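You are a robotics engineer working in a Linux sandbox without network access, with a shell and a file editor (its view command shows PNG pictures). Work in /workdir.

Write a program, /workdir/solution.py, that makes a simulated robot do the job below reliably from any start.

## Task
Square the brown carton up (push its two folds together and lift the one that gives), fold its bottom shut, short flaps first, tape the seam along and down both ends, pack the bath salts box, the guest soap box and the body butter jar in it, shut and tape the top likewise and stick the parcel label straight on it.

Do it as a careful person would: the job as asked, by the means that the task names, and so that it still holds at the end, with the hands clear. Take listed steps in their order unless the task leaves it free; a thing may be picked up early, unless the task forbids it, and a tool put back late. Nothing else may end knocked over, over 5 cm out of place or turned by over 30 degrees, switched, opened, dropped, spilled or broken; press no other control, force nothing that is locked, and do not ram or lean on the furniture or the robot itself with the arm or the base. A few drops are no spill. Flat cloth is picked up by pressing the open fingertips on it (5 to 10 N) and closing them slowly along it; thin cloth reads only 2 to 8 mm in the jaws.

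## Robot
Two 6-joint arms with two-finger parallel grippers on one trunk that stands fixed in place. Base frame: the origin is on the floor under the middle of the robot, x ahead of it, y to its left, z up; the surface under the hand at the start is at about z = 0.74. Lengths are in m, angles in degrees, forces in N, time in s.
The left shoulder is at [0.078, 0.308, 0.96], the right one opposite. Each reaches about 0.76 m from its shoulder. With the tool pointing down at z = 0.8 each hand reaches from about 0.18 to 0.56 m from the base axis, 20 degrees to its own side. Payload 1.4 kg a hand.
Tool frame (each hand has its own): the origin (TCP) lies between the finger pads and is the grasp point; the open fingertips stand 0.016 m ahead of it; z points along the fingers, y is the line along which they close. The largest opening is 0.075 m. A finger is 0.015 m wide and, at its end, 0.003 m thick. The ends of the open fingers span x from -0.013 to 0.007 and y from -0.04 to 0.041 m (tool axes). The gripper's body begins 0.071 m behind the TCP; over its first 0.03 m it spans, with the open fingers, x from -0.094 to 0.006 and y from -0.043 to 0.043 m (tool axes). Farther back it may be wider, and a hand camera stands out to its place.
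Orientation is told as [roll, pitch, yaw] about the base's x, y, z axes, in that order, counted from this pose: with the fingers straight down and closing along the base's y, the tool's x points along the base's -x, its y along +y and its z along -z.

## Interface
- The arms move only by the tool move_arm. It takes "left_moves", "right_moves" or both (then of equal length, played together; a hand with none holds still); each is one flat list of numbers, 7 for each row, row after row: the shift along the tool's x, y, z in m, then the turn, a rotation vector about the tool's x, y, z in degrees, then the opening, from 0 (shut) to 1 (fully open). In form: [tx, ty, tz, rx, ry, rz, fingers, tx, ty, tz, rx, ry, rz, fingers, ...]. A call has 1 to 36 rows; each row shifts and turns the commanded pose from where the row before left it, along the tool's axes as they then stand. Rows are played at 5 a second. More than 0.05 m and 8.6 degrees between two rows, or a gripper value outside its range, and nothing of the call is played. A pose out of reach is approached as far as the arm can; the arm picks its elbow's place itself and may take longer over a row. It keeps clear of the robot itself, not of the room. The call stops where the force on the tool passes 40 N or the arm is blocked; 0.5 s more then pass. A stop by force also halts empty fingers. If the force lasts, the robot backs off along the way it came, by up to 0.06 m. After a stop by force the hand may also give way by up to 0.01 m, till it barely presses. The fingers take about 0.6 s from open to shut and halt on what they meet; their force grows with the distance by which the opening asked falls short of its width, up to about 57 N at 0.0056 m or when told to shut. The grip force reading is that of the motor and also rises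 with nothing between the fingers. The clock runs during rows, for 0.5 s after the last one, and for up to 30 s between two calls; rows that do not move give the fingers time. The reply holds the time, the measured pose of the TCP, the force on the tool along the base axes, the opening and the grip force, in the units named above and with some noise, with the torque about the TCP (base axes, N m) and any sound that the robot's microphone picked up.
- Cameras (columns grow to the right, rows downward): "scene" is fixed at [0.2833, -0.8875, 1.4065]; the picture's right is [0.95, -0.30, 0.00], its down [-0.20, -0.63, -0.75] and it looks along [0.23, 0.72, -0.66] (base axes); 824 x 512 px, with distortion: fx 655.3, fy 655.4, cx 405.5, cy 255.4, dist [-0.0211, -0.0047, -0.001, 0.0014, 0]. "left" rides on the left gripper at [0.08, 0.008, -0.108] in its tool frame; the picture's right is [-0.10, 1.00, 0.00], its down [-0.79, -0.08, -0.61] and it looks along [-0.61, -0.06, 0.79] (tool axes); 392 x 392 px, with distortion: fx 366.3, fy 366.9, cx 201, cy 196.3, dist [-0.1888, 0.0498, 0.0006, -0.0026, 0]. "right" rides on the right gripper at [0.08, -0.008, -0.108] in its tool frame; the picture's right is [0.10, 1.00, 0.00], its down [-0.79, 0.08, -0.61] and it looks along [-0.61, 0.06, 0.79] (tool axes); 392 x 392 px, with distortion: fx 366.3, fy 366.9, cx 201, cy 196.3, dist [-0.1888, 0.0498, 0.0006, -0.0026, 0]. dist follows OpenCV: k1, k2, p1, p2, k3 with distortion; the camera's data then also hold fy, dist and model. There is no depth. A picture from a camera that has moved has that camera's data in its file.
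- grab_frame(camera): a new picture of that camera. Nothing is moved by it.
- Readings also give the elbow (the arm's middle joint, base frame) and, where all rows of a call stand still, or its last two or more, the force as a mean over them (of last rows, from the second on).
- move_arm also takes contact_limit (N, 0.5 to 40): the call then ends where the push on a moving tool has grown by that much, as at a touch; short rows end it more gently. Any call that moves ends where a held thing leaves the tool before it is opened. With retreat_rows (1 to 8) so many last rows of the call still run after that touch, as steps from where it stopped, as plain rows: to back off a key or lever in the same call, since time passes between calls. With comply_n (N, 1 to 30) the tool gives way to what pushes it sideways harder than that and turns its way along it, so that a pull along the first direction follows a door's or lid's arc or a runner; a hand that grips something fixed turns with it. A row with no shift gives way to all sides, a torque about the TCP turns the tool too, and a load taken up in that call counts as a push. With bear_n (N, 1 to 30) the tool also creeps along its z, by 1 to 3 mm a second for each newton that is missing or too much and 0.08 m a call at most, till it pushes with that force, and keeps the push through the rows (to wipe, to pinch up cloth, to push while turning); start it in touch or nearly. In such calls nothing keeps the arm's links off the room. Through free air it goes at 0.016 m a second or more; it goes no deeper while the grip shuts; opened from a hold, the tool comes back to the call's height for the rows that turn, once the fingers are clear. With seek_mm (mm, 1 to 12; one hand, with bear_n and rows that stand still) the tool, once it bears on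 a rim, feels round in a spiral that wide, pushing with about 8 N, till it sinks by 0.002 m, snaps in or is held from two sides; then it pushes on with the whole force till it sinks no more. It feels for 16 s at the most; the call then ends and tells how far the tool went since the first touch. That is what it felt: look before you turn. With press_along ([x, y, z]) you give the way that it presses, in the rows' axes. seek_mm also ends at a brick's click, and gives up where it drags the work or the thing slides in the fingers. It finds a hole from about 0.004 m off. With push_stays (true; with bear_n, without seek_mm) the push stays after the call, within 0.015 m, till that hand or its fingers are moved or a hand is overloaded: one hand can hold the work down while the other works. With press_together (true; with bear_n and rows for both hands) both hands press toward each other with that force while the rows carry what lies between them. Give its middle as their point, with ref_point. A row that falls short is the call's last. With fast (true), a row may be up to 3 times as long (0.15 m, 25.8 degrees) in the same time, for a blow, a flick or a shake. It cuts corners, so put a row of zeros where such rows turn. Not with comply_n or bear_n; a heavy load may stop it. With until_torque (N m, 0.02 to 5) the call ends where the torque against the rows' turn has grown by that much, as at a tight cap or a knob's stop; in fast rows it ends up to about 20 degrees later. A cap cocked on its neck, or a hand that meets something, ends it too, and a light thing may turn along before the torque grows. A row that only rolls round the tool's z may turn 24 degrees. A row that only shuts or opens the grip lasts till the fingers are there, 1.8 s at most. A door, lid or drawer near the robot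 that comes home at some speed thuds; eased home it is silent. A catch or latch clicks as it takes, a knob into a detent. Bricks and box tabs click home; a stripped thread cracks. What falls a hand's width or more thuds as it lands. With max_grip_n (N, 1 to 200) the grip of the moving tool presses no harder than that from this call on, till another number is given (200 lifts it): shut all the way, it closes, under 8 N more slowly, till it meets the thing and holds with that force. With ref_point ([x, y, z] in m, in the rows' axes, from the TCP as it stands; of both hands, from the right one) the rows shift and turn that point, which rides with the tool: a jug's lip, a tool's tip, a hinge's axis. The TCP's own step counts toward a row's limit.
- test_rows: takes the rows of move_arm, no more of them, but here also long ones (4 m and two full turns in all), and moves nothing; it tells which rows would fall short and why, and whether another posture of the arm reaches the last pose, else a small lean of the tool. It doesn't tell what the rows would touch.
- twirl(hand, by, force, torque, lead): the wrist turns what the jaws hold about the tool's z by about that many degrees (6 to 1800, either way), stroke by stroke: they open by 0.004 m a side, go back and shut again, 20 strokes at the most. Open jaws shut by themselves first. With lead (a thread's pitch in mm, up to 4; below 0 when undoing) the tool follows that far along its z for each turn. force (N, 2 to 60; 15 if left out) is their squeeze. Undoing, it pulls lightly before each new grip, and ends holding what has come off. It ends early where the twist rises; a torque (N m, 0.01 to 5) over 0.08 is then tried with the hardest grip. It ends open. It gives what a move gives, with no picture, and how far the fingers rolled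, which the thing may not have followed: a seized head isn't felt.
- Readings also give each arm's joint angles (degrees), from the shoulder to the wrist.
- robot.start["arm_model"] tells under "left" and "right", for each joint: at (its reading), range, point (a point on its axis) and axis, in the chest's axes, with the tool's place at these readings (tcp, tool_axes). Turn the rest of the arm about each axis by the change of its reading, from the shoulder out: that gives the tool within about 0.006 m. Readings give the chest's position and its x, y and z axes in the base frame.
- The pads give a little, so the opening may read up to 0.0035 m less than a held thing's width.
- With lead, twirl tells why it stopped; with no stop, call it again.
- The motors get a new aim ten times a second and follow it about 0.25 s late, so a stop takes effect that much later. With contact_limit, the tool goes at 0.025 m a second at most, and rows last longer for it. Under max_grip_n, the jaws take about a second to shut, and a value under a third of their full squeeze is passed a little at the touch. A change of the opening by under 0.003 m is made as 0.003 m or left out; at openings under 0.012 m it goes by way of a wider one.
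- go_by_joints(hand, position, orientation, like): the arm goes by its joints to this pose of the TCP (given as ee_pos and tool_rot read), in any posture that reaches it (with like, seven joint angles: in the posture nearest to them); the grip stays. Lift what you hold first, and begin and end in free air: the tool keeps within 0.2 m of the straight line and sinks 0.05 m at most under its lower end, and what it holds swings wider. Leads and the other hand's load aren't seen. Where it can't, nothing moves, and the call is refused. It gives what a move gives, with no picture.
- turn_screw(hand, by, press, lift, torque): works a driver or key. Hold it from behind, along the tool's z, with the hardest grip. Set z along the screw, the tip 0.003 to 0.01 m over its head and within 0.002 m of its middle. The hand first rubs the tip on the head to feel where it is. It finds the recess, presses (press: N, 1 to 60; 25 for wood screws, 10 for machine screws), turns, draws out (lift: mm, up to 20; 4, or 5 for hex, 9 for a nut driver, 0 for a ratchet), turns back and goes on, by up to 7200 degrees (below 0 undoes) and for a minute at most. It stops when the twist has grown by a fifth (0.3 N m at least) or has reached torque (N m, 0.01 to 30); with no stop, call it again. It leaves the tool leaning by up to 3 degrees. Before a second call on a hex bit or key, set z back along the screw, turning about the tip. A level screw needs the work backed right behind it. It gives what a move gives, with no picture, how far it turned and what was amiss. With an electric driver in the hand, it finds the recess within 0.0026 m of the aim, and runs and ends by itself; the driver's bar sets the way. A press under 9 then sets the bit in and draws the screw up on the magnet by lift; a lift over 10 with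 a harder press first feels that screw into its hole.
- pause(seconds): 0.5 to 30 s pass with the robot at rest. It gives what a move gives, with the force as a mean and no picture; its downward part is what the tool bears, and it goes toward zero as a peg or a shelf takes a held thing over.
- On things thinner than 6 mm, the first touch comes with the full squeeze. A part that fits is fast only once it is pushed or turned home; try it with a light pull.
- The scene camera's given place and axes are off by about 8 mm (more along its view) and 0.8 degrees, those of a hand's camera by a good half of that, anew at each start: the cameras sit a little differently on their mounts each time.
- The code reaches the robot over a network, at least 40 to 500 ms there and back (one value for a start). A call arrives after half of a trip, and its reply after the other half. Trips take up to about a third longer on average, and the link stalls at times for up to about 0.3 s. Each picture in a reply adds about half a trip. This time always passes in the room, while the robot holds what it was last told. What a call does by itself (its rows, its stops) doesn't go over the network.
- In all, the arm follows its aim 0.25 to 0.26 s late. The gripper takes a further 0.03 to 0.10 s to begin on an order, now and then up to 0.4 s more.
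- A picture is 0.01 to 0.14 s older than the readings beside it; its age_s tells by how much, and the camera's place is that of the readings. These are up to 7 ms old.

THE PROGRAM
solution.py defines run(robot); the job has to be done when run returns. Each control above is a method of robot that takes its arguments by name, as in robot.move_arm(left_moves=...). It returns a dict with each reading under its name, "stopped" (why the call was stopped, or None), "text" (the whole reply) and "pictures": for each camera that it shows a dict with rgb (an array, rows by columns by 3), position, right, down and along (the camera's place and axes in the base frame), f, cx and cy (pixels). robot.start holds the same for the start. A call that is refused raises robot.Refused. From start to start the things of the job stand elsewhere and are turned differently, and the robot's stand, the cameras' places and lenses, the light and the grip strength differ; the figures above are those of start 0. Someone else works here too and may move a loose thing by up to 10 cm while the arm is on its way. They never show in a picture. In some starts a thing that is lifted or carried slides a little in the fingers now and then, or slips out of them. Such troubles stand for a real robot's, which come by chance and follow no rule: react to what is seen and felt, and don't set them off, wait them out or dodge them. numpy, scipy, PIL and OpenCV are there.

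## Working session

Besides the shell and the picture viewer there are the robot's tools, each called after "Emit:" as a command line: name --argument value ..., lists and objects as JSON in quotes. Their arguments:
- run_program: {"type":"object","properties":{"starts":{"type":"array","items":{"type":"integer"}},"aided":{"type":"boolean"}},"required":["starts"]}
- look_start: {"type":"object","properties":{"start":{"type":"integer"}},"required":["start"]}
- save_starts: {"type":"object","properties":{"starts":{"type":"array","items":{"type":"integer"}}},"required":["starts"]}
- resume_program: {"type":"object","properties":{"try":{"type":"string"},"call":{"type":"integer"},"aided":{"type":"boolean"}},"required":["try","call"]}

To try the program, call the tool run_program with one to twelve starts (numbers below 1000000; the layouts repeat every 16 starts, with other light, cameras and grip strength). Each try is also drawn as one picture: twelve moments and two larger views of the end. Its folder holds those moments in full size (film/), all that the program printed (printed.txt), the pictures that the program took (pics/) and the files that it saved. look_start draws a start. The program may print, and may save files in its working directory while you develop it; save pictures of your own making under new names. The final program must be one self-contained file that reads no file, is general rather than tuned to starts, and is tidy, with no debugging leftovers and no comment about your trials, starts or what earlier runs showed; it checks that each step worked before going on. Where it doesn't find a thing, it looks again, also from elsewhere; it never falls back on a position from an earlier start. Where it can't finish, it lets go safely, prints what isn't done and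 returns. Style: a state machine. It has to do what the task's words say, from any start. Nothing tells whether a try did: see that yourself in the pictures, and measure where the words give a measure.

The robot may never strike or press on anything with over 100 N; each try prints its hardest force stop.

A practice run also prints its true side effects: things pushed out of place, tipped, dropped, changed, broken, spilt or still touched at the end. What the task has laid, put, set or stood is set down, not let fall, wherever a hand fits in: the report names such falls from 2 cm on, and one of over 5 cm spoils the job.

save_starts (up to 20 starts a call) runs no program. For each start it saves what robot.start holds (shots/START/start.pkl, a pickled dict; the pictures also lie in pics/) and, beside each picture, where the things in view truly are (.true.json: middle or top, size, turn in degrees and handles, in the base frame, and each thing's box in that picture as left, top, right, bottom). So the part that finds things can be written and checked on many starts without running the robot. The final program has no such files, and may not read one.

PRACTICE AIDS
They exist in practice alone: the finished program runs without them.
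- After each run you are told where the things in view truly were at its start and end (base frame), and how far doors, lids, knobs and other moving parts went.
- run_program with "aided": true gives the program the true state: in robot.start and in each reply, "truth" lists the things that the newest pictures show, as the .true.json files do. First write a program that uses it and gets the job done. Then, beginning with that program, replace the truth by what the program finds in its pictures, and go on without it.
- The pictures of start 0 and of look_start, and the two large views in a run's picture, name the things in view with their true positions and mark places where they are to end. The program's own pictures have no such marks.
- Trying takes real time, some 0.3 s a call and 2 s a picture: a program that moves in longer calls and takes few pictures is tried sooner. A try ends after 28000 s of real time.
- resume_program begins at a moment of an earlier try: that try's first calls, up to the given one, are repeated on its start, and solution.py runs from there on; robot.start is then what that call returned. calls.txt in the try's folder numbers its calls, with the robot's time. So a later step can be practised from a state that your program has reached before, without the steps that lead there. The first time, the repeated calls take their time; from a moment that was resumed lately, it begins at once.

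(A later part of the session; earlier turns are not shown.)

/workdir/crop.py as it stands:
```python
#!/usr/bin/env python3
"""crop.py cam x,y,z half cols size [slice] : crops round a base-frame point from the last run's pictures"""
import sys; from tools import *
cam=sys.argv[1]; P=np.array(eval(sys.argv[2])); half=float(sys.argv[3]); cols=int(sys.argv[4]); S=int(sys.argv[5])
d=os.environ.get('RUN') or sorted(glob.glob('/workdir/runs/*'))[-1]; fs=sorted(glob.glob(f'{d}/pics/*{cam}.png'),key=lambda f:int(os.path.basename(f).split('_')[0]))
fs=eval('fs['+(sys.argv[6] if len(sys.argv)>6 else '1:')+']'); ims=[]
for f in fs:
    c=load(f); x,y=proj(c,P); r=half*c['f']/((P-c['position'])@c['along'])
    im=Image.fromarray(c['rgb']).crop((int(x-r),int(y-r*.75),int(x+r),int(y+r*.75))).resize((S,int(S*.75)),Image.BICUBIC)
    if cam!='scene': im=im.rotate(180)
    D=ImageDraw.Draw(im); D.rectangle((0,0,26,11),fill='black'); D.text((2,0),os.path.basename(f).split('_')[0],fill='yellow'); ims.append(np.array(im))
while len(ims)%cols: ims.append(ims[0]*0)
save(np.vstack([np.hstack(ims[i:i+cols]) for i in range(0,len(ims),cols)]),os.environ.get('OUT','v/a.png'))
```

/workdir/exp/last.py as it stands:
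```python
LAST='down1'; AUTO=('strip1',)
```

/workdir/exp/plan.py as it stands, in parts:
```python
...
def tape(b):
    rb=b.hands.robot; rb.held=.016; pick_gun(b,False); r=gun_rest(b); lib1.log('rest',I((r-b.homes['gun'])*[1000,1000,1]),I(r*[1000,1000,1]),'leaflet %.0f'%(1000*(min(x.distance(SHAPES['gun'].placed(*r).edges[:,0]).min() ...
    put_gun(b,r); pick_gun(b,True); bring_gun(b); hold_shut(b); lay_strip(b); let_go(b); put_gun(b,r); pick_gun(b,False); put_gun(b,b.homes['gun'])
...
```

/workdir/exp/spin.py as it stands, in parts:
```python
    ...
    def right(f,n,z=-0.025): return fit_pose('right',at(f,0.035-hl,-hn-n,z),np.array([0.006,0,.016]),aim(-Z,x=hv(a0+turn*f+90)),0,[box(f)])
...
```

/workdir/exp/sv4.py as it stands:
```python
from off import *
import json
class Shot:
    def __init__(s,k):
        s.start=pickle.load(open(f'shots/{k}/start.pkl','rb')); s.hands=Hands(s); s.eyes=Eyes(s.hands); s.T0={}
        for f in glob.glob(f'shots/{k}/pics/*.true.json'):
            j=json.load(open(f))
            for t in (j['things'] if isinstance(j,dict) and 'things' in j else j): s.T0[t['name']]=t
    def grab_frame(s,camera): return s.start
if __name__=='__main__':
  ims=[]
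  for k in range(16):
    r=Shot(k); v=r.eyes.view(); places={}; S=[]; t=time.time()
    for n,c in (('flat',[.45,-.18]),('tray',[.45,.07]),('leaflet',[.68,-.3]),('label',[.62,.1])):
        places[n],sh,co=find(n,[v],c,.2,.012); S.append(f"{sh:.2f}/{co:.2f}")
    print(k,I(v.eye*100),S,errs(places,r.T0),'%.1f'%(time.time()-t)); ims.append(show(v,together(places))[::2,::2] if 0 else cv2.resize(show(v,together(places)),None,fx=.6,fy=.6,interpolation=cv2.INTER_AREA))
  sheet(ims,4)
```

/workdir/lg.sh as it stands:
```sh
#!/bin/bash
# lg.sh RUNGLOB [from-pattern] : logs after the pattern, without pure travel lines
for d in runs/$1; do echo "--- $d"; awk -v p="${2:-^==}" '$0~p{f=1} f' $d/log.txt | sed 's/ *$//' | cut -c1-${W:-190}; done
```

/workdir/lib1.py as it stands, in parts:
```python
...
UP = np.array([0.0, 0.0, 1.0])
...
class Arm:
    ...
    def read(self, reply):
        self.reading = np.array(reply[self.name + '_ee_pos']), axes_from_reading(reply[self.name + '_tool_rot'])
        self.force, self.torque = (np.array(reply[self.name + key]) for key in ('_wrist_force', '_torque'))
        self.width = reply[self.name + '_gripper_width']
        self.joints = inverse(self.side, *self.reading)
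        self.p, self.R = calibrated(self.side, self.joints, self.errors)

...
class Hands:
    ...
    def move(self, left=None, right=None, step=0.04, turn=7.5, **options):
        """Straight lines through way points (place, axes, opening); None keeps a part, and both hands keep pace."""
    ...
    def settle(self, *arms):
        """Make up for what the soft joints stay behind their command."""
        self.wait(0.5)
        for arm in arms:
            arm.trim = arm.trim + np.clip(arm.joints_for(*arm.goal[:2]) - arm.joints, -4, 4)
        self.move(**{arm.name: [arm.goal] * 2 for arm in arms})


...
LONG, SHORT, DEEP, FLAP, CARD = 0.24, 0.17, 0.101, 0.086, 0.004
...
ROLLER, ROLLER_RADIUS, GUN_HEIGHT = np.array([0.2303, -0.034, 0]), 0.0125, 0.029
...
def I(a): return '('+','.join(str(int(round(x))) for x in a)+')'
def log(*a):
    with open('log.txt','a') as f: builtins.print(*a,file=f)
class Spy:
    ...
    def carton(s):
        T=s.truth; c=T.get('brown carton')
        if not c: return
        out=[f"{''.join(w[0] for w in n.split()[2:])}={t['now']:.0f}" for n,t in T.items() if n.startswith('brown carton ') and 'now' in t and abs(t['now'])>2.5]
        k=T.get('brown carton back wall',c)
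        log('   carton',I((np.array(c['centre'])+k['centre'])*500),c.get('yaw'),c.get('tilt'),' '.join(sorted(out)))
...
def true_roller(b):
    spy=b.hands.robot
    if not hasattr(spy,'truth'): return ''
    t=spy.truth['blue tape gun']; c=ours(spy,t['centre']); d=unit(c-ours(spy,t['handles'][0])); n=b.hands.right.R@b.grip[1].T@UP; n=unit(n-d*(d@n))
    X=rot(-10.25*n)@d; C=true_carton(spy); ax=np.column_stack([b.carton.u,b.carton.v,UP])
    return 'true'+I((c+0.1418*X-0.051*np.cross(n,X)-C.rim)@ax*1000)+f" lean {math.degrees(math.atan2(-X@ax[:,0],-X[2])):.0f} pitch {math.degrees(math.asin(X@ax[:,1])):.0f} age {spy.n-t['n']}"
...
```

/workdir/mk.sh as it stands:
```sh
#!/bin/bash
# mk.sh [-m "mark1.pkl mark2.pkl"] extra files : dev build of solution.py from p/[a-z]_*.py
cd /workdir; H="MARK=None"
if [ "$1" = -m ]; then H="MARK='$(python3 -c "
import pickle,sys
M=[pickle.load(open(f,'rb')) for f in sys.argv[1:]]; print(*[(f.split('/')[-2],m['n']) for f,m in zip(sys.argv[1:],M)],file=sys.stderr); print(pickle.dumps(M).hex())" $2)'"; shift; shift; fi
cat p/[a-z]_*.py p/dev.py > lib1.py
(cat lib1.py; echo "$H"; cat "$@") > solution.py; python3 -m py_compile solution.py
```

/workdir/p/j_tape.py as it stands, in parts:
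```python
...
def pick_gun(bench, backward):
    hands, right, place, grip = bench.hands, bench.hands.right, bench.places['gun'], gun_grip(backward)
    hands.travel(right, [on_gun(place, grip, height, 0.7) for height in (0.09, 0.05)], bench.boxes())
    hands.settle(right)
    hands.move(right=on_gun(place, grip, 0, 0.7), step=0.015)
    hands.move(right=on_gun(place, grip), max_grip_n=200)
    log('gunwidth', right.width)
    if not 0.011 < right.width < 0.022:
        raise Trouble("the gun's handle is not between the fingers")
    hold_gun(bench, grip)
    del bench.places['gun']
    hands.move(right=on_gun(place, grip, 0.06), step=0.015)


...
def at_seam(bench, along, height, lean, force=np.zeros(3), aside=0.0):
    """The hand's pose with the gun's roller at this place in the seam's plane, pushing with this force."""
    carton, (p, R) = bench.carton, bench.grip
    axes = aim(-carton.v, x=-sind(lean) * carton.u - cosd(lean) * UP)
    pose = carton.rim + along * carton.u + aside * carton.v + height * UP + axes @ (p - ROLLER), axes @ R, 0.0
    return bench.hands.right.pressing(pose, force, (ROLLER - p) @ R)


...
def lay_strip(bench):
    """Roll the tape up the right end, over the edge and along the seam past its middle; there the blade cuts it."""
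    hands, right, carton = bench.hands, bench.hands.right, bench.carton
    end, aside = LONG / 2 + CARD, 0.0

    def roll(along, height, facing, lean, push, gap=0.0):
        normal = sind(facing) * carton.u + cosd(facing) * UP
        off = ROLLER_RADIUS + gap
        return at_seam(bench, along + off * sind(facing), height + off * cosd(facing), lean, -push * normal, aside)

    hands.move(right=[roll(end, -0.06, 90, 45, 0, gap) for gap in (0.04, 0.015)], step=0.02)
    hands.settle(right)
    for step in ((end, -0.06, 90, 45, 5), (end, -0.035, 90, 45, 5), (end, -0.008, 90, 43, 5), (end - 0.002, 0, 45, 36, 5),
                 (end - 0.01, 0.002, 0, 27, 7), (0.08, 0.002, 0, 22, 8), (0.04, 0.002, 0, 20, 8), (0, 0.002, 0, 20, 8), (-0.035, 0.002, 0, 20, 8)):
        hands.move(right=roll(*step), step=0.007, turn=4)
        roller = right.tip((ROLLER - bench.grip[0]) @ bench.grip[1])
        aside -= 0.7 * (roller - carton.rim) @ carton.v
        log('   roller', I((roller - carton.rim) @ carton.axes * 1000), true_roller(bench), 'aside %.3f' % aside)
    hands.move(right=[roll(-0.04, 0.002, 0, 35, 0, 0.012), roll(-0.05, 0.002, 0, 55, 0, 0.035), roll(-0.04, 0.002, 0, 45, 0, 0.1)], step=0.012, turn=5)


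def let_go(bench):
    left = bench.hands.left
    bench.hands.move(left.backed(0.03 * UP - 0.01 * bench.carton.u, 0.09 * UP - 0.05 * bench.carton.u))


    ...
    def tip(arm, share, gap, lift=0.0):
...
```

View /workdir/v/a.png

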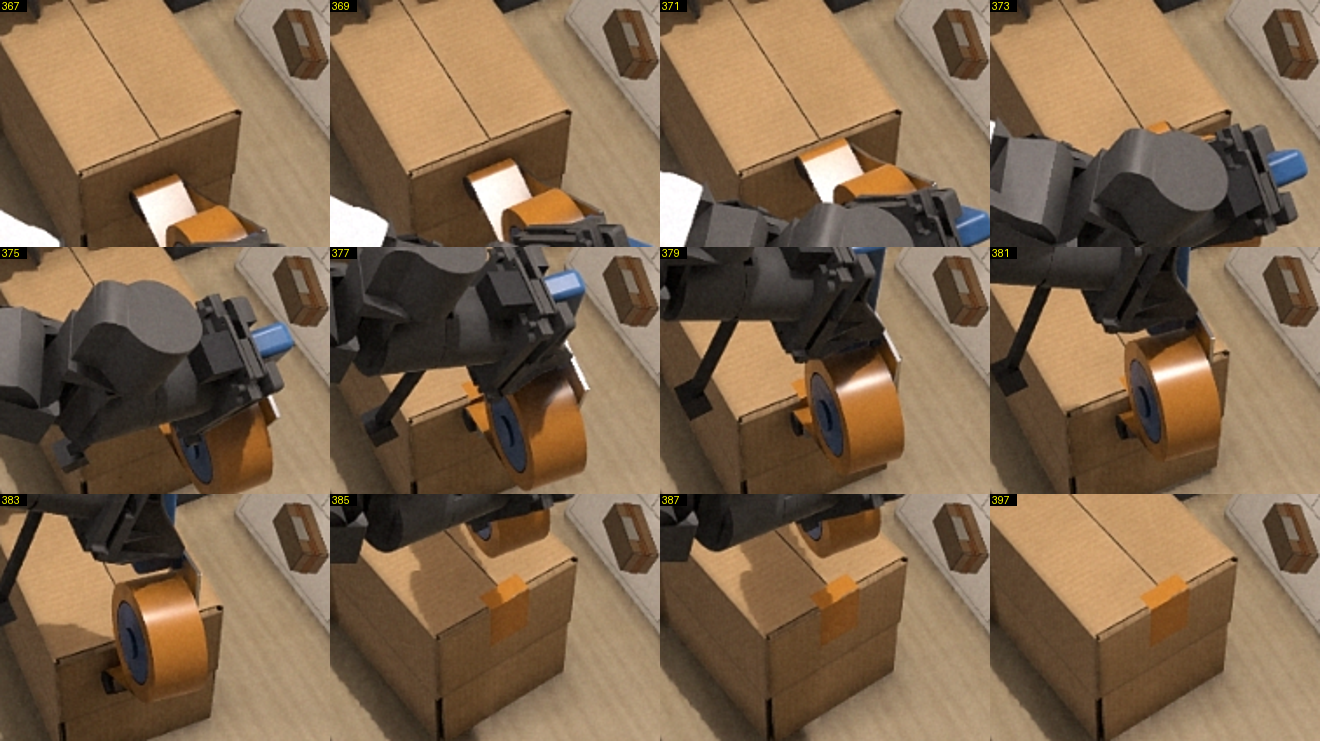

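View /workdir/v/c.png

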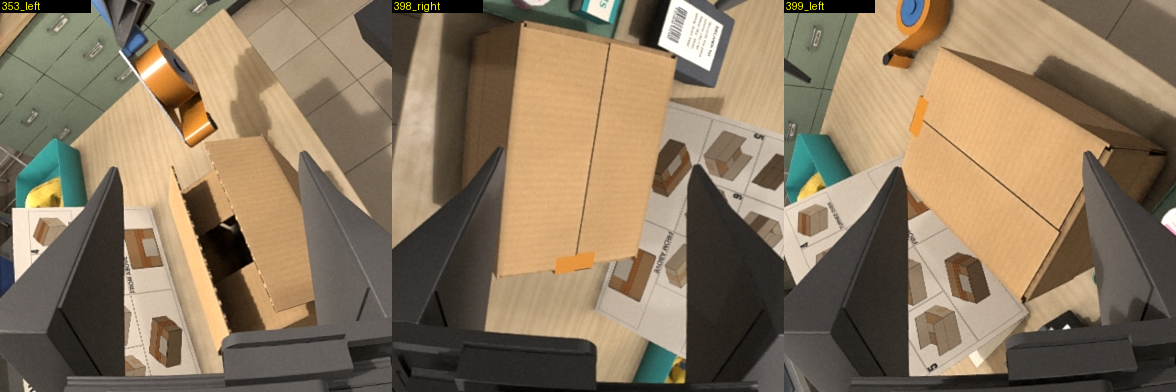

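```bash
cd /workdir && python3 - <<'E'
s=open('p/j_tape.py').read()
a=s.index("    end, aside = LONG"); b=s.index("def let_go")
s=s[:a]+'''    wall, top, aside = LONG / 2 + CARD + ROLLER_RADIUS, CARD / 2 + ROLLER_RADIUS, 0.0

    def roll(along, height, lean, push=0.0, press=0.0):
        return at_seam(bench, along, height, lean, -push * carton.u - press * UP, aside)

    hands.move(right=[roll(wall + gap, -0.06, 45) for gap in (0.04, 0.015)], step=0.02)
    hands.settle(right)
    for step in ((wall, -0.06, 45, 6.5), (wall, -0.035, 45, 6.5), (wall, -0.005, 43, 6), (wall - 0.01, top, 38, 5), (0.105, top, 32, 3, 3),
                 (0.09, top, 26, 2, 7), (0.045, top, 22, 2, 8), (0, top, 20, 2, 8), (-0.035, top, 20, 2, 8)):
        hands.move(right=roll(*step), step=0.007, turn=4)
        roller = right.tip((ROLLER - bench.grip[0]) @ bench.grip[1])
        aside -= 0.7 * (roller - carton.rim) @ carton.v
        log('   roller', I((roller - carton.rim) @ carton.axes * 1000), true_roller(bench), 'aside %.3f' % aside)
    for step in ((-0.04, top + 0.012, 35), (-0.05, top + 0.035, 55), (-0.04, top + 0.1, 45)):
        hands.move(right=roll(*step), step=0.012, turn=5)


'''+s[b:]
s=s.replace("0.011 < right.width < 0.022","0.017 < right.width < 0.027")
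open('p/j_tape.py','w').write(s)
E
sed -i 's/rb.held=.016/rb.held=.022/' exp/plan.py
echo "LAST='rise'; AUTO=('strip1','lay','rise')" > exp/last.py; ./mk.sh -m "runs/092_start5/mark_armed1.pkl" exp/st.py exp/last.py
```

```text
('092_start5', 308)
```

Emit:
resume_program --try "092_start5" --call 308 --aided true

```text
start 5: the program ran to its end; ended at 696 s after 198 calls; force stops 0; side effects: none; picture: runs/093_start5/film.png
truly, at the start (base frame, m): brown carton middle [0.511, -0.173, 0.742], turned -94.0 degrees; bath salts box middle [0.54, 0.1, 0.763], turned -90.0 degrees; brown carton inside top [0.466, -0.17, 0.828], turned -94.0 degrees; guest soap box middle [0.445, 0.142, 0.759], turned -90.0 degrees; body butter jar middle [0.445, 0.045, 0.764], turned -90.0 degrees; parcel label middle [0.684, 0.07, 0.815], turned -90.0 degrees; brown carton left bottom flap middle [0.424, -0.132, 0.749], turned to 0.0 degrees (shut 90.0, open 0.0); brown carton front bottom flap middle [0.417, -0.166, 0.742], turned to 0.0 degrees (shut 90.0, open 0.0); brown carton back bottom flap middle [0.406, -0.336, 0.752], turned to 0.0 degrees (shut 90.0, open 0.0); brown carton left wall middle [0.513, -0.138, 0.749], turned to 2.0 degrees (shut 90.0, open 0.0); brown carton right bottom flap middle [0.408, -0.371, 0.745], turned to -0.0 degrees (shut 90.0, open 0.0); brown carton back wall middle [0.5, -0.342, 0.752], turned to 178.0 degrees (shut 90.0, open 0.0); brown carton right wall middle [0.497, -0.377, 0.745], turned to 2.0 degrees (shut 90.0, open 0.0); brown carton left top flap middle [0.603, -0.144, 0.749], turned to 0.0 degrees (shut 90.0, open 0.0); brown carton front top flap middle [0.605, -0.179, 0.742], turned to 0.0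 degrees (shut 90.0, open 0.0); toiletries tray middle [0.49, 0.1, 0.745], turned -90.0 degrees
truly, at the end (base frame, m): brown carton middle [0.459, -0.157, 0.915], turned 88.0 degrees; bath salts box middle [0.54, 0.1, 0.763], turned -90.0 degrees; brown carton inside top [0.414, -0.156, 0.829], turned 88.0 degrees; guest soap box middle [0.445, 0.142, 0.759], turned -90.0 degrees; body butter jar middle [0.445, 0.045, 0.764], turned -90.0 degrees; parcel label middle [0.684, 0.07, 0.815], turned -90.0 degrees; brown carton front bottom flap middle [0.408, -0.155, 0.872], turned to 90.2 degrees (shut 90.0, open 0.0); brown carton right bottom flap middle [0.414, -0.077, 0.829], turned to 89.9 degrees (shut 90.0, open 0.0); brown carton right wall middle [0.462, -0.035, 0.828], turned to 89.9 degrees (shut 90.0, open 0.0); brown carton front top flap middle [0.553, -0.16, 0.915], turned to 0.9 degrees (shut 90.0, open 0.0); brown carton left bottom flap middle [0.41, -0.234, 0.829], turned to 89.9 degrees (shut 90.0, open 0.0); brown carton back bottom flap middle [0.408, -0.155, 0.785], turned to 90.1 degrees (shut 90.0, open 0.0); brown carton right top flap middle [0.552, -0.037, 0.829], turned to -0.9 degrees (shut 90.0, open 0.0); brown carton left wall middle [0.455, -0.279, 0.828], turned to 89.9 degrees (shut 90.0, open 0.0); toiletries tray middle [0.49, 0.1, 0.745], turned -90.0 degrees; brown carton left top flap middle [0.545, -0.28, 0.828], turned to 1.0 degrees (shut 90.0, open 0.0)
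truly, parts that move: brown carton left bottom flap turns from 90 (shut) to 0 (open) degrees: 0 at the start, 0 to 90 on the way, 89.9 at the end; brown carton front bottom flap turns from 90 (shut) to 0 (open) degrees: 0 at the start, 0 to 90.3 on the way, 90.2 at the end; brown carton back bottom flap turns from 90 (shut) to 0 (open) degrees: 0 at the start, 0 to 90.3 on the way, 90.1 at the end; brown carton left wall turns from 90 (shut) to 0 (open) degrees: 2 at the start, 2 to 89.9 on the way, 89.9 at the end; brown carton right bottom flap turns from 90 (shut) to 0 (open) degrees: -0 at the start, -0 to 90 on the way, 89.9 at the end; brown carton back wall turns from 90 (shut) to 0 (open) degrees: 178 at the start, 90.1 to 178 on the way, 90.1 at the end; brown carton right wall turns from 90 (shut) to 0 (open) degrees: 2 at the start, 2 to 89.9 on the way, 89.9 at the end; brown carton left top flap turns from 90 (shut) to 0 (open) degrees: 0 at the start, 0 to 1.2 on the way, 1 at the end
```

```bash
cd /workdir && W=150 ./lg.sh "093*" | awk '/^== (armed|down|strip2)/{skip=1} /^== (spin|lay|rise|strip1)/{skip=0} !skip||/heard|ARMED|TROUBLE|LOOK|GUN|roller/' | head -120
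```

```text
--- runs/093_start5
== strip1
#311 L(481,-82,1004)e(-2,-2,2)f(-2,2,-1)w75 legs(483,-160,-90,90)(45,87,43,87) t90 z876
#314 L(481,-79,999)e(-2,0,-3)f(7,-3,3)w75 legs(483,-160,-90,90)(45,87,43,87) t90 z876
#316 L(479,-78,925)e(10,-22,27)f(-1,1,19)w74 legs(483,-160,-90,90)(90,90,90,90) t90 z876
fork -0.0019778189301942195
#318 R(499,-464,973)e(-2,1,0)f(4,-5,-5)w22 legs(483,-160,-90,90)(90,90,90,90) t90 z876
#321 R(501,-467,973)e(0,-1,0)f(4,-5,-5)w22 legs(483,-160,-90,90)(90,90,90,90) t90 z876
#323 R(499,-444,973)e(7,-16,1)f(4,-11,-5)w22 legs(483,-160,-90,90)(90,90,90,90) t90 z876
   roller (128,-5,-57) true(136,-9,-60) lean 46 pitch 1 age 0 aside 0.003
#325 R(504,-443,996)e(8,-15,0)f(1,-5,-9)w22 legs(483,-160,-90,90)(90,90,90,90) t90 z876 heard: rip
   roller (128,-1,-34) true(135,-6,-38) lean 45 pitch 0 age 0 aside 0.004
#327 R(506,-441,1033)e(8,-15,1)f(1,-5,-8)w22 legs(483,-160,-90,90)(90,90,90,90) t90 z876 heard: rip
   roller (127,2,-1) true(135,-3,-3) lean 44 pitch 1 age 0 aside 0.003
#329 R(500,-409,1067)e(3,-1,3)f(0,0,-8)w22 legs(483,-160,-90,90)(90,90,90,90) t90 z876 heard: rip
   roller (98,-9,31) true(103,-15,30) lean 44 pitch -1 age 0 aside 0.009
#331 R(509,-384,1075)e(4,-1,5)f(2,-1,-5)w22 legs(483,-160,-90,90)(90,90,90,90) t90 z876
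   roller (91,4,17) true(97,-3,15) lean 34 pitch -1 age 0 aside 0.007
#333 R(506,-357,1086)e(8,1,16)f(3,-2,-1)w22 legs(483,-160,-90,90)(90,90,90,90) t90 z876
   roller (81,2,12) true(85,-4,13) lean 28 pitch -0 age 0 aside 0.005
#335 R(504,-303,1093)e(12,0,24)f(4,-1,2)w22 legs(483,-160,-90,90)(90,90,90,90) t90 z876 heard: rip
   roller (39,1,11) true(44,-3,12) lean 23 pitch 0 age 0 aside 0.004
#337 R(502,-254,1096)e(13,1,26)f(-5,-1,-3)w22 legs(483,-160,-90,90)(90,90,90,90) t90 z876 heard: rip, rip
   roller (-6,-1,11) true(-4,-6,14) lean 22 pitch -0 age 0 aside 0.005
#339 R(501,-218,1097)e(12,3,28)f(-5,-1,-2)w22 legs(483,-160,-90,90)(90,90,90,90) t90 z876 heard: rip
   roller (-40,-3,11) true(-36,-6,12) lean 21 pitch 0 age 0 aside 0.007
#341 R(508,-261,1088)e(0,-7,2)f(1,0,0)w22 legs(484,-160,-90,90)(90,90,90,90) t90 z876
#343 R(508,-286,1056)e(0,-5,2)f(0,0,0)w22 legs(484,-160,-90,90)(90,90,90,90) t90 z876
#345 R(513,-275,1158)e(5,-1,9)f(-1,-1,-9)w22 legs(484,-160,-90,90)(90,90,90,90) t90 z876 heard: snap
#347 L(488,-28,1015)e(9,0,0)f(-7,3,-3)w75 legs(484,-158,-89,90)(90,90,90,90) t90 z876
MARK strip1 347
LOOK taped legs(484,-158,-89,90)(90,90,90,90)
== spinA1
#361 R(597,-251,909)e(-1,-3,5)f(-2,0,2)w0 legs(484,-158,-89,90)(90,90,90,90) t90 z876
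#362 L(370,-63,900)e(-4,6,-2)f(-1,-1,2)w0 legs(484,-158,-89,90)(90,90,90,90) t90 z876
#364 L(374,-70,903)e(-1,-1,1)f(0,0,3)w0 R(597,-248,904)e(-1,0,-1)f(-12,0,-2)w0 legs(484,-158,-89,90)(90,90,90,90) t90 z876
#365 L(576,-132,902)e(6,-4,0)f(-8,5,-1)w0 R(340,-258,899)e(-5,0,-3)f(3,0,1)w0 legs(460,-196,-16,89)(90,90,90,90) t-90 z876
#366 L(583,-104,967)e(5,-5,-5)f(6,-5,0)w0 R(342,-286,969)e(5,2,-3)f(1,1,-2)w0 legs(460,-196,-17,90)(90,90,90,90) t-90 z876
#368 R(330,-129,1146)e(3,-2,1)f(0,-1,-3)w75 legs(460,-196,-17,90)(90,90,90,90) t-90 z876
#369 L(407,-34,1109)e(2,-2,-6)f(2,-2,-2)w75 legs(460,-196,-17,90)(90,90,90,90) t-90 z876
LOOK spun legs(460,-196,-17,90)(90,90,90,90)
MARK spinA1 373
== spinB1
#374 R(582,-294,907)e(-2,-1,3)f(-1,0,2)w0 legs(460,-196,-17,90)(90,90,90,90) t-90 z876
#375 L(337,-94,901)e(-3,6,-1)f(-1,0,3)w0 legs(460,-196,-17,90)(90,90,90,90) t-90 z876
#377 L(341,-101,902)e(0,0,0)f(0,1,3)w0 R(585,-294,903)e(0,0,-1)f(2,0,2)w0 legs(460,-196,-17,90)(90,90,90,90) t-90 z876
#378 L(520,-67,902)e(4,0,0)f(-7,5,0)w0 R(399,-322,899)e(-2,-2,-3)f(6,-3,1)w0 legs(469,-197,-92,90)(90,90,90,90) t-90 z876
#379 L(521,-39,966)e(6,-3,-6)f(0,-1,-3)w0 R(408,-354,970)e(6,-3,-2)f(-5,2,-3)w0 legs(469,-197,-92,90)(90,90,90,90) t-90 z876
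#381 R(373,-155,1108)e(-1,-3,0)f(3,0,3)w75 legs(469,-197,-92,90)(90,90,90,90) t-90 z876
#382 L(440,-79,1085)e(-1,-1,0)f(-10,3,-4)w75 legs(469,-197,-92,90)(90,90,90,90) t-90 z876
LOOK spun legs(469,-197,-92,90)(90,90,90,90)
MARK spinB1 386
GUN (362,-616,22) moved (-2,3,1) err (2,0,0) [0.88 1.  ]
ARMED (190,-1,0) true(195,-4,-3) lean 40 pitch 1 age 0
   roller (128,-7,-55) true(135,-12,-58) lean 47 pitch 1 age 0 aside 0.005
#411 R(480,-482,997)e(5,-16,0)f(0,-5,-8)w22 legs(473,-197,-92,90)(90,90,90,90) t-90 z876 heard: rip
   roller (128,-2,-33) true(136,-8,-38) lean 46 pitch 0 age 0 aside 0.006
#412 R(482,-479,1033)e(5,-16,1)f(1,-5,-7)w22 legs(473,-197,-92,90)(90,90,90,90) t-90 z876 heard: rip
   roller (128,1,-1) true(135,-7,-3) lean 44 pitch -0 age 0 aside 0.006
#413 R(478,-446,1068)e(0,-1,4)f(0,0,-8)w22 legs(473,-197,-92,90)(90,90,90,90) t-90 z876 heard: rip
   roller (96,-11,33) true(102,-18,31) lean 44 pitch -2 age 0 aside 0.013
   roller (91,4,17) true(96,-3,16) lean 34 pitch -1 age 0 aside 0.011
#415 R(487,-395,1086)e(5,1,15)f(2,-1,-3)w22 legs(473,-198,-92,89)(90,90,90,90) t-90 z876 heard: rip
   roller (81,1,13) true(84,-7,14) lean 28 pitch -1 age 0 aside 0.010
#416 R(488,-341,1094)e(10,-1,23)f(3,-3,4)w22 legs(473,-198,-92,89)(90,90,90,90) t-90 z876 heard: rip
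   roller (40,2,12) true(44,-4,12) lean 23 pitch -0 age 0 aside 0.009
#417 R(488,-291,1098)e(11,0,26)f(4,-3,3)w22 legs(473,-198,-92,89)(90,90,90,90) t-90 z876 heard: rip, rip
   roller (-4,-1,11) true(-1,-7,13) lean 21 pitch -1 age 0 aside 0.009
#418 R(488,-256,1098)e(10,1,28)f(-2,-2,2)w22 legs(473,-198,-92,89)(90,90,90,90) t-90 z876 heard: rip
   roller (-39,-3,11) true(-36,-8,12) lean 20 pitch -1 age 0 aside 0.011
#421 R(496,-313,1158)e(1,-1,9)f(-2,1,-8)w22 legs(473,-198,-92,89)(90,90,90,90) t-90 z876 heard: snap
LOOK taped legs(472,-196,-92,90)(90,90,90,90)
== lay
#436 L(421,-50,845)e(-6,4,4)f(-2,2,2)w0 legs(472,-196,-92,90)(90,90,90,90) t-90 z876
#438 R(417,-334,846)e(-1,2,4)f(-7,4,1)w0 legs(472,-196,-92,90)(90,90,90,90) t-90 z876
#441 L(427,-54,841)e(0,-1,0)f(-6,4,0)w0 R(418,-337,842)e(0,0,0)f(-5,4,1)w0 legs(472,-196,-92,90)(90,90,90,90) t-90 z876
#443 L(428,-73,841)e(0,7,-9)f(3,6,2)w0 R(419,-319,842)e(-1,-13,-11)f(4,-9,2)w0 legs(472,-200,-93,90)(90,90,90,90) t-90 z876
gap -0.003463864906223378
#445 L(427,-73,866)e(-1,6,-11)f(12,1,-3)w0 R(422,-319,864)e(1,-14,-16)f(4,-7,-3)w0 legs(478,-198,-91,90)(90,90,90,90) t-81 z890
#447 L(427,-73,887)e(-2,6,-11)f(10,2,-1)w0 R(424,-318,886)e(1,-14,-15)f(7,-9,0)w0 legs(483,-197,-91,91)(0,90,90,90) t-70 z900
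#449 L(429,-72,905)e(-1,7,-10)f(10,2,0)w0 R(427,-318,901)e(2,-15,-16)f(8,-8,-1)w0 legs(487,-196,-90,91)(0,90,90,90) t-60 z904
#451 L(430,-71,914)e(-1,7,-11)f(4,4,-1)w0 R(430,-317,911)e(3,-15,-16)f(3,-6,0)w0 legs(488,-195,-89,91)(0,90,90,90) t-51 z904
#453 L(430,-72,931)e(-1,6,-11)f(10,2,0)w0 R(431,-318,924)e(2,-17,-17)f(6,-8,-1)w0 legs(377,-193,-91,89)(1,1,0,-1) t77 z876
#455 L(429,-70,932)e(1,9,-14)f(8,1,0)w0 R(427,-315,928)e(2,-15,-14)f(7,-9,1)w0 up(475,-193,-90,98)(0,1,90,-1) t-12 z872
#457 L(438,-71,892)e(8,8,-6)f(2,9,4)w0 R(429,-315,887)e(4,-15,-7)f(-1,-6,3)w0 up(426,-195,-91,89)(1,1,0,-1) t38 z841
#459 L(438,-53,881)e(7,-4,-2)f(7,-4,-2)w0 R(434,-332,883)e(3,-1,0)f(-5,5,0)w0 up(502,-196,-92,90)(1,1,0,-1) t90 z792
#461 L(444,-20,993)e(13,-6,0)f(1,-1,-2)w0 R(435,-370,989)e(4,-3,-4)f(0,1,-2)w0 up(502,-196,-92,90)(1,1,0,-1) t90 z792
#464 R(409,-151,1057)e(-4,0,1)f(5,0,4)w75 up(502,-196,-92,90)(1,1,0,-1) t90 z792
#466 L(381,-36,1084)e(1,0,-4)f(4,-2,1)w75 up(502,-196,-92,90)(1,1,0,-1) t90 z792
LOOK lay up(502,-196,-92,90)(1,1,0,-1)
MARK lay 470
== rise
#472 L(452,-53,762)e(-5,1,4)f(-9,4,2)w0 up(502,-196,-92,90)(1,1,0,-1) t90 z792
#474 R(447,-335,760)e(-1,1,3)f(-8,4,2)w0 up(502,-196,-92,90)(1,1,0,-1) t90 z792
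#477 L(461,-55,762)e(3,-2,4)f(-9,5,2)w0 R(449,-336,758)e(1,0,0)f(-10,5,3)w0 up(502,-196,-92,90)(1,1,0,-1) t90 z792
#479 L(458,-73,760)e(0,10,-8)f(10,1,-3)w0 R(451,-317,759)e(1,-12,-10)f(-9,0,3)w0 up(503,-196,-91,89)(1,1,0,-1) t90 z792
gap -0.005443825938897993
#481 L(458,-63,799)e(6,8,-9)f(11,2,-2)w0 R(443,-310,794)e(-3,-15,-16)f(7,-10,-3)w0 legs(509,-195,-97,94)(1,0,0,0) t107 z817
#483 L(449,-55,839)e(2,7,-6)f(9,3,-1)w0 R(439,-299,833)e(-2,-14,-13)f(7,-10,-1)w0 legs(509,-189,-92,85)(1,0,0,-1) t119 z836
#485 L(446,-47,868)e(4,5,-6)f(8,2,-2)w0 R(434,-290,861)e(-2,-15,-13)f(4,-9,-2)w0 lie(556,-170,-92,90)(90,1,1,-1) t137 z845
#487 L(440,-37,886)e(4,6,-7)f(9,3,0)w0 R(431,-281,880)e(0,-15,-12)f(4,-10,1)w0 lie(525,-157,-91,90)(90,90,1,90) t153 z846
#489 L(434,-27,906)e(5,6,-7)f(8,3,-2)w0 R(429,-272,898)e(4,-15,-12)f(5,-10,0)w0 lie(449,-143,-90,90)(90,90,90,90) t-176 z842
#491 L(434,-26,906)e(5,7,-7)f(8,3,-2)w0 R(428,-271,898)e(3,-15,-12)f(5,-9,-1)w0 lie(448,-143,-91,90)(90,90,90,90) t-176 z842
#493 L(437,-24,893)e(7,9,-4)f(-2,10,3)w0 R(428,-269,888)e(4,-13,-6)f(-1,-7,5)w0 lie(460,-142,-91,90)(90,90,90,90) t180 z833
#495 L(442,-7,887)e(11,-4,4)f(5,-4,-1)w0 R(434,-288,884)e(3,-1,1)f(-5,4,0)w0 lie(460,-142,-91,90)(90,90,90,90) t-180 z830
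#497 L(446,25,1001)e(15,-6,7)f(1,-1,-2)w0 R(437,-326,990)e(6,-4,-4)f(0,1,-1)w0 lie(460,-142,-91,90)(90,90,90,90) t-180 z830
#500 R(347,-91,1050)e(0,0,3)f(5,0,3)w75 lie(461,-148,-91,90)(90,90,90,90) t180 z828
#502 L(358,22,1032)e(0,0,-2)f(-1,0,1)w75 lie(461,-148,-91,90)(90,90,90,90) t180 z828
LOOK rise lie(461,-148,-91,90)(90,90,90,90)
MARK rise 506
```

```bash
cd /workdir && ls runs/093_start5/pics | grep scene.png | awk -F_ '{printf "%d:%s ",NR-1,$1}'; python3 crop.py scene "(.48,-.2,.87)" .22 4 330 "26:38"
```

```text
0:357 1:360 2:362 3:364 4:367 5:369 6:371 7:373 8:375 9:377 10:379 11:381 12:383 13:385 14:387 15:389 16:391 17:393 18:405 19:419 20:432 21:449 22:481 23:485 24:487 25:490 26:492 27:494 28:496 29:498 30:500 31:502 32:504 33:506 34:508 35:510 36:513 37:515 38:517 39:521 40:523 41:526 42:528 43:530 44:532 45:534 46:536 47:538 48:540 49:542 50:544 51:546 52:549 53:551 54:553 
```

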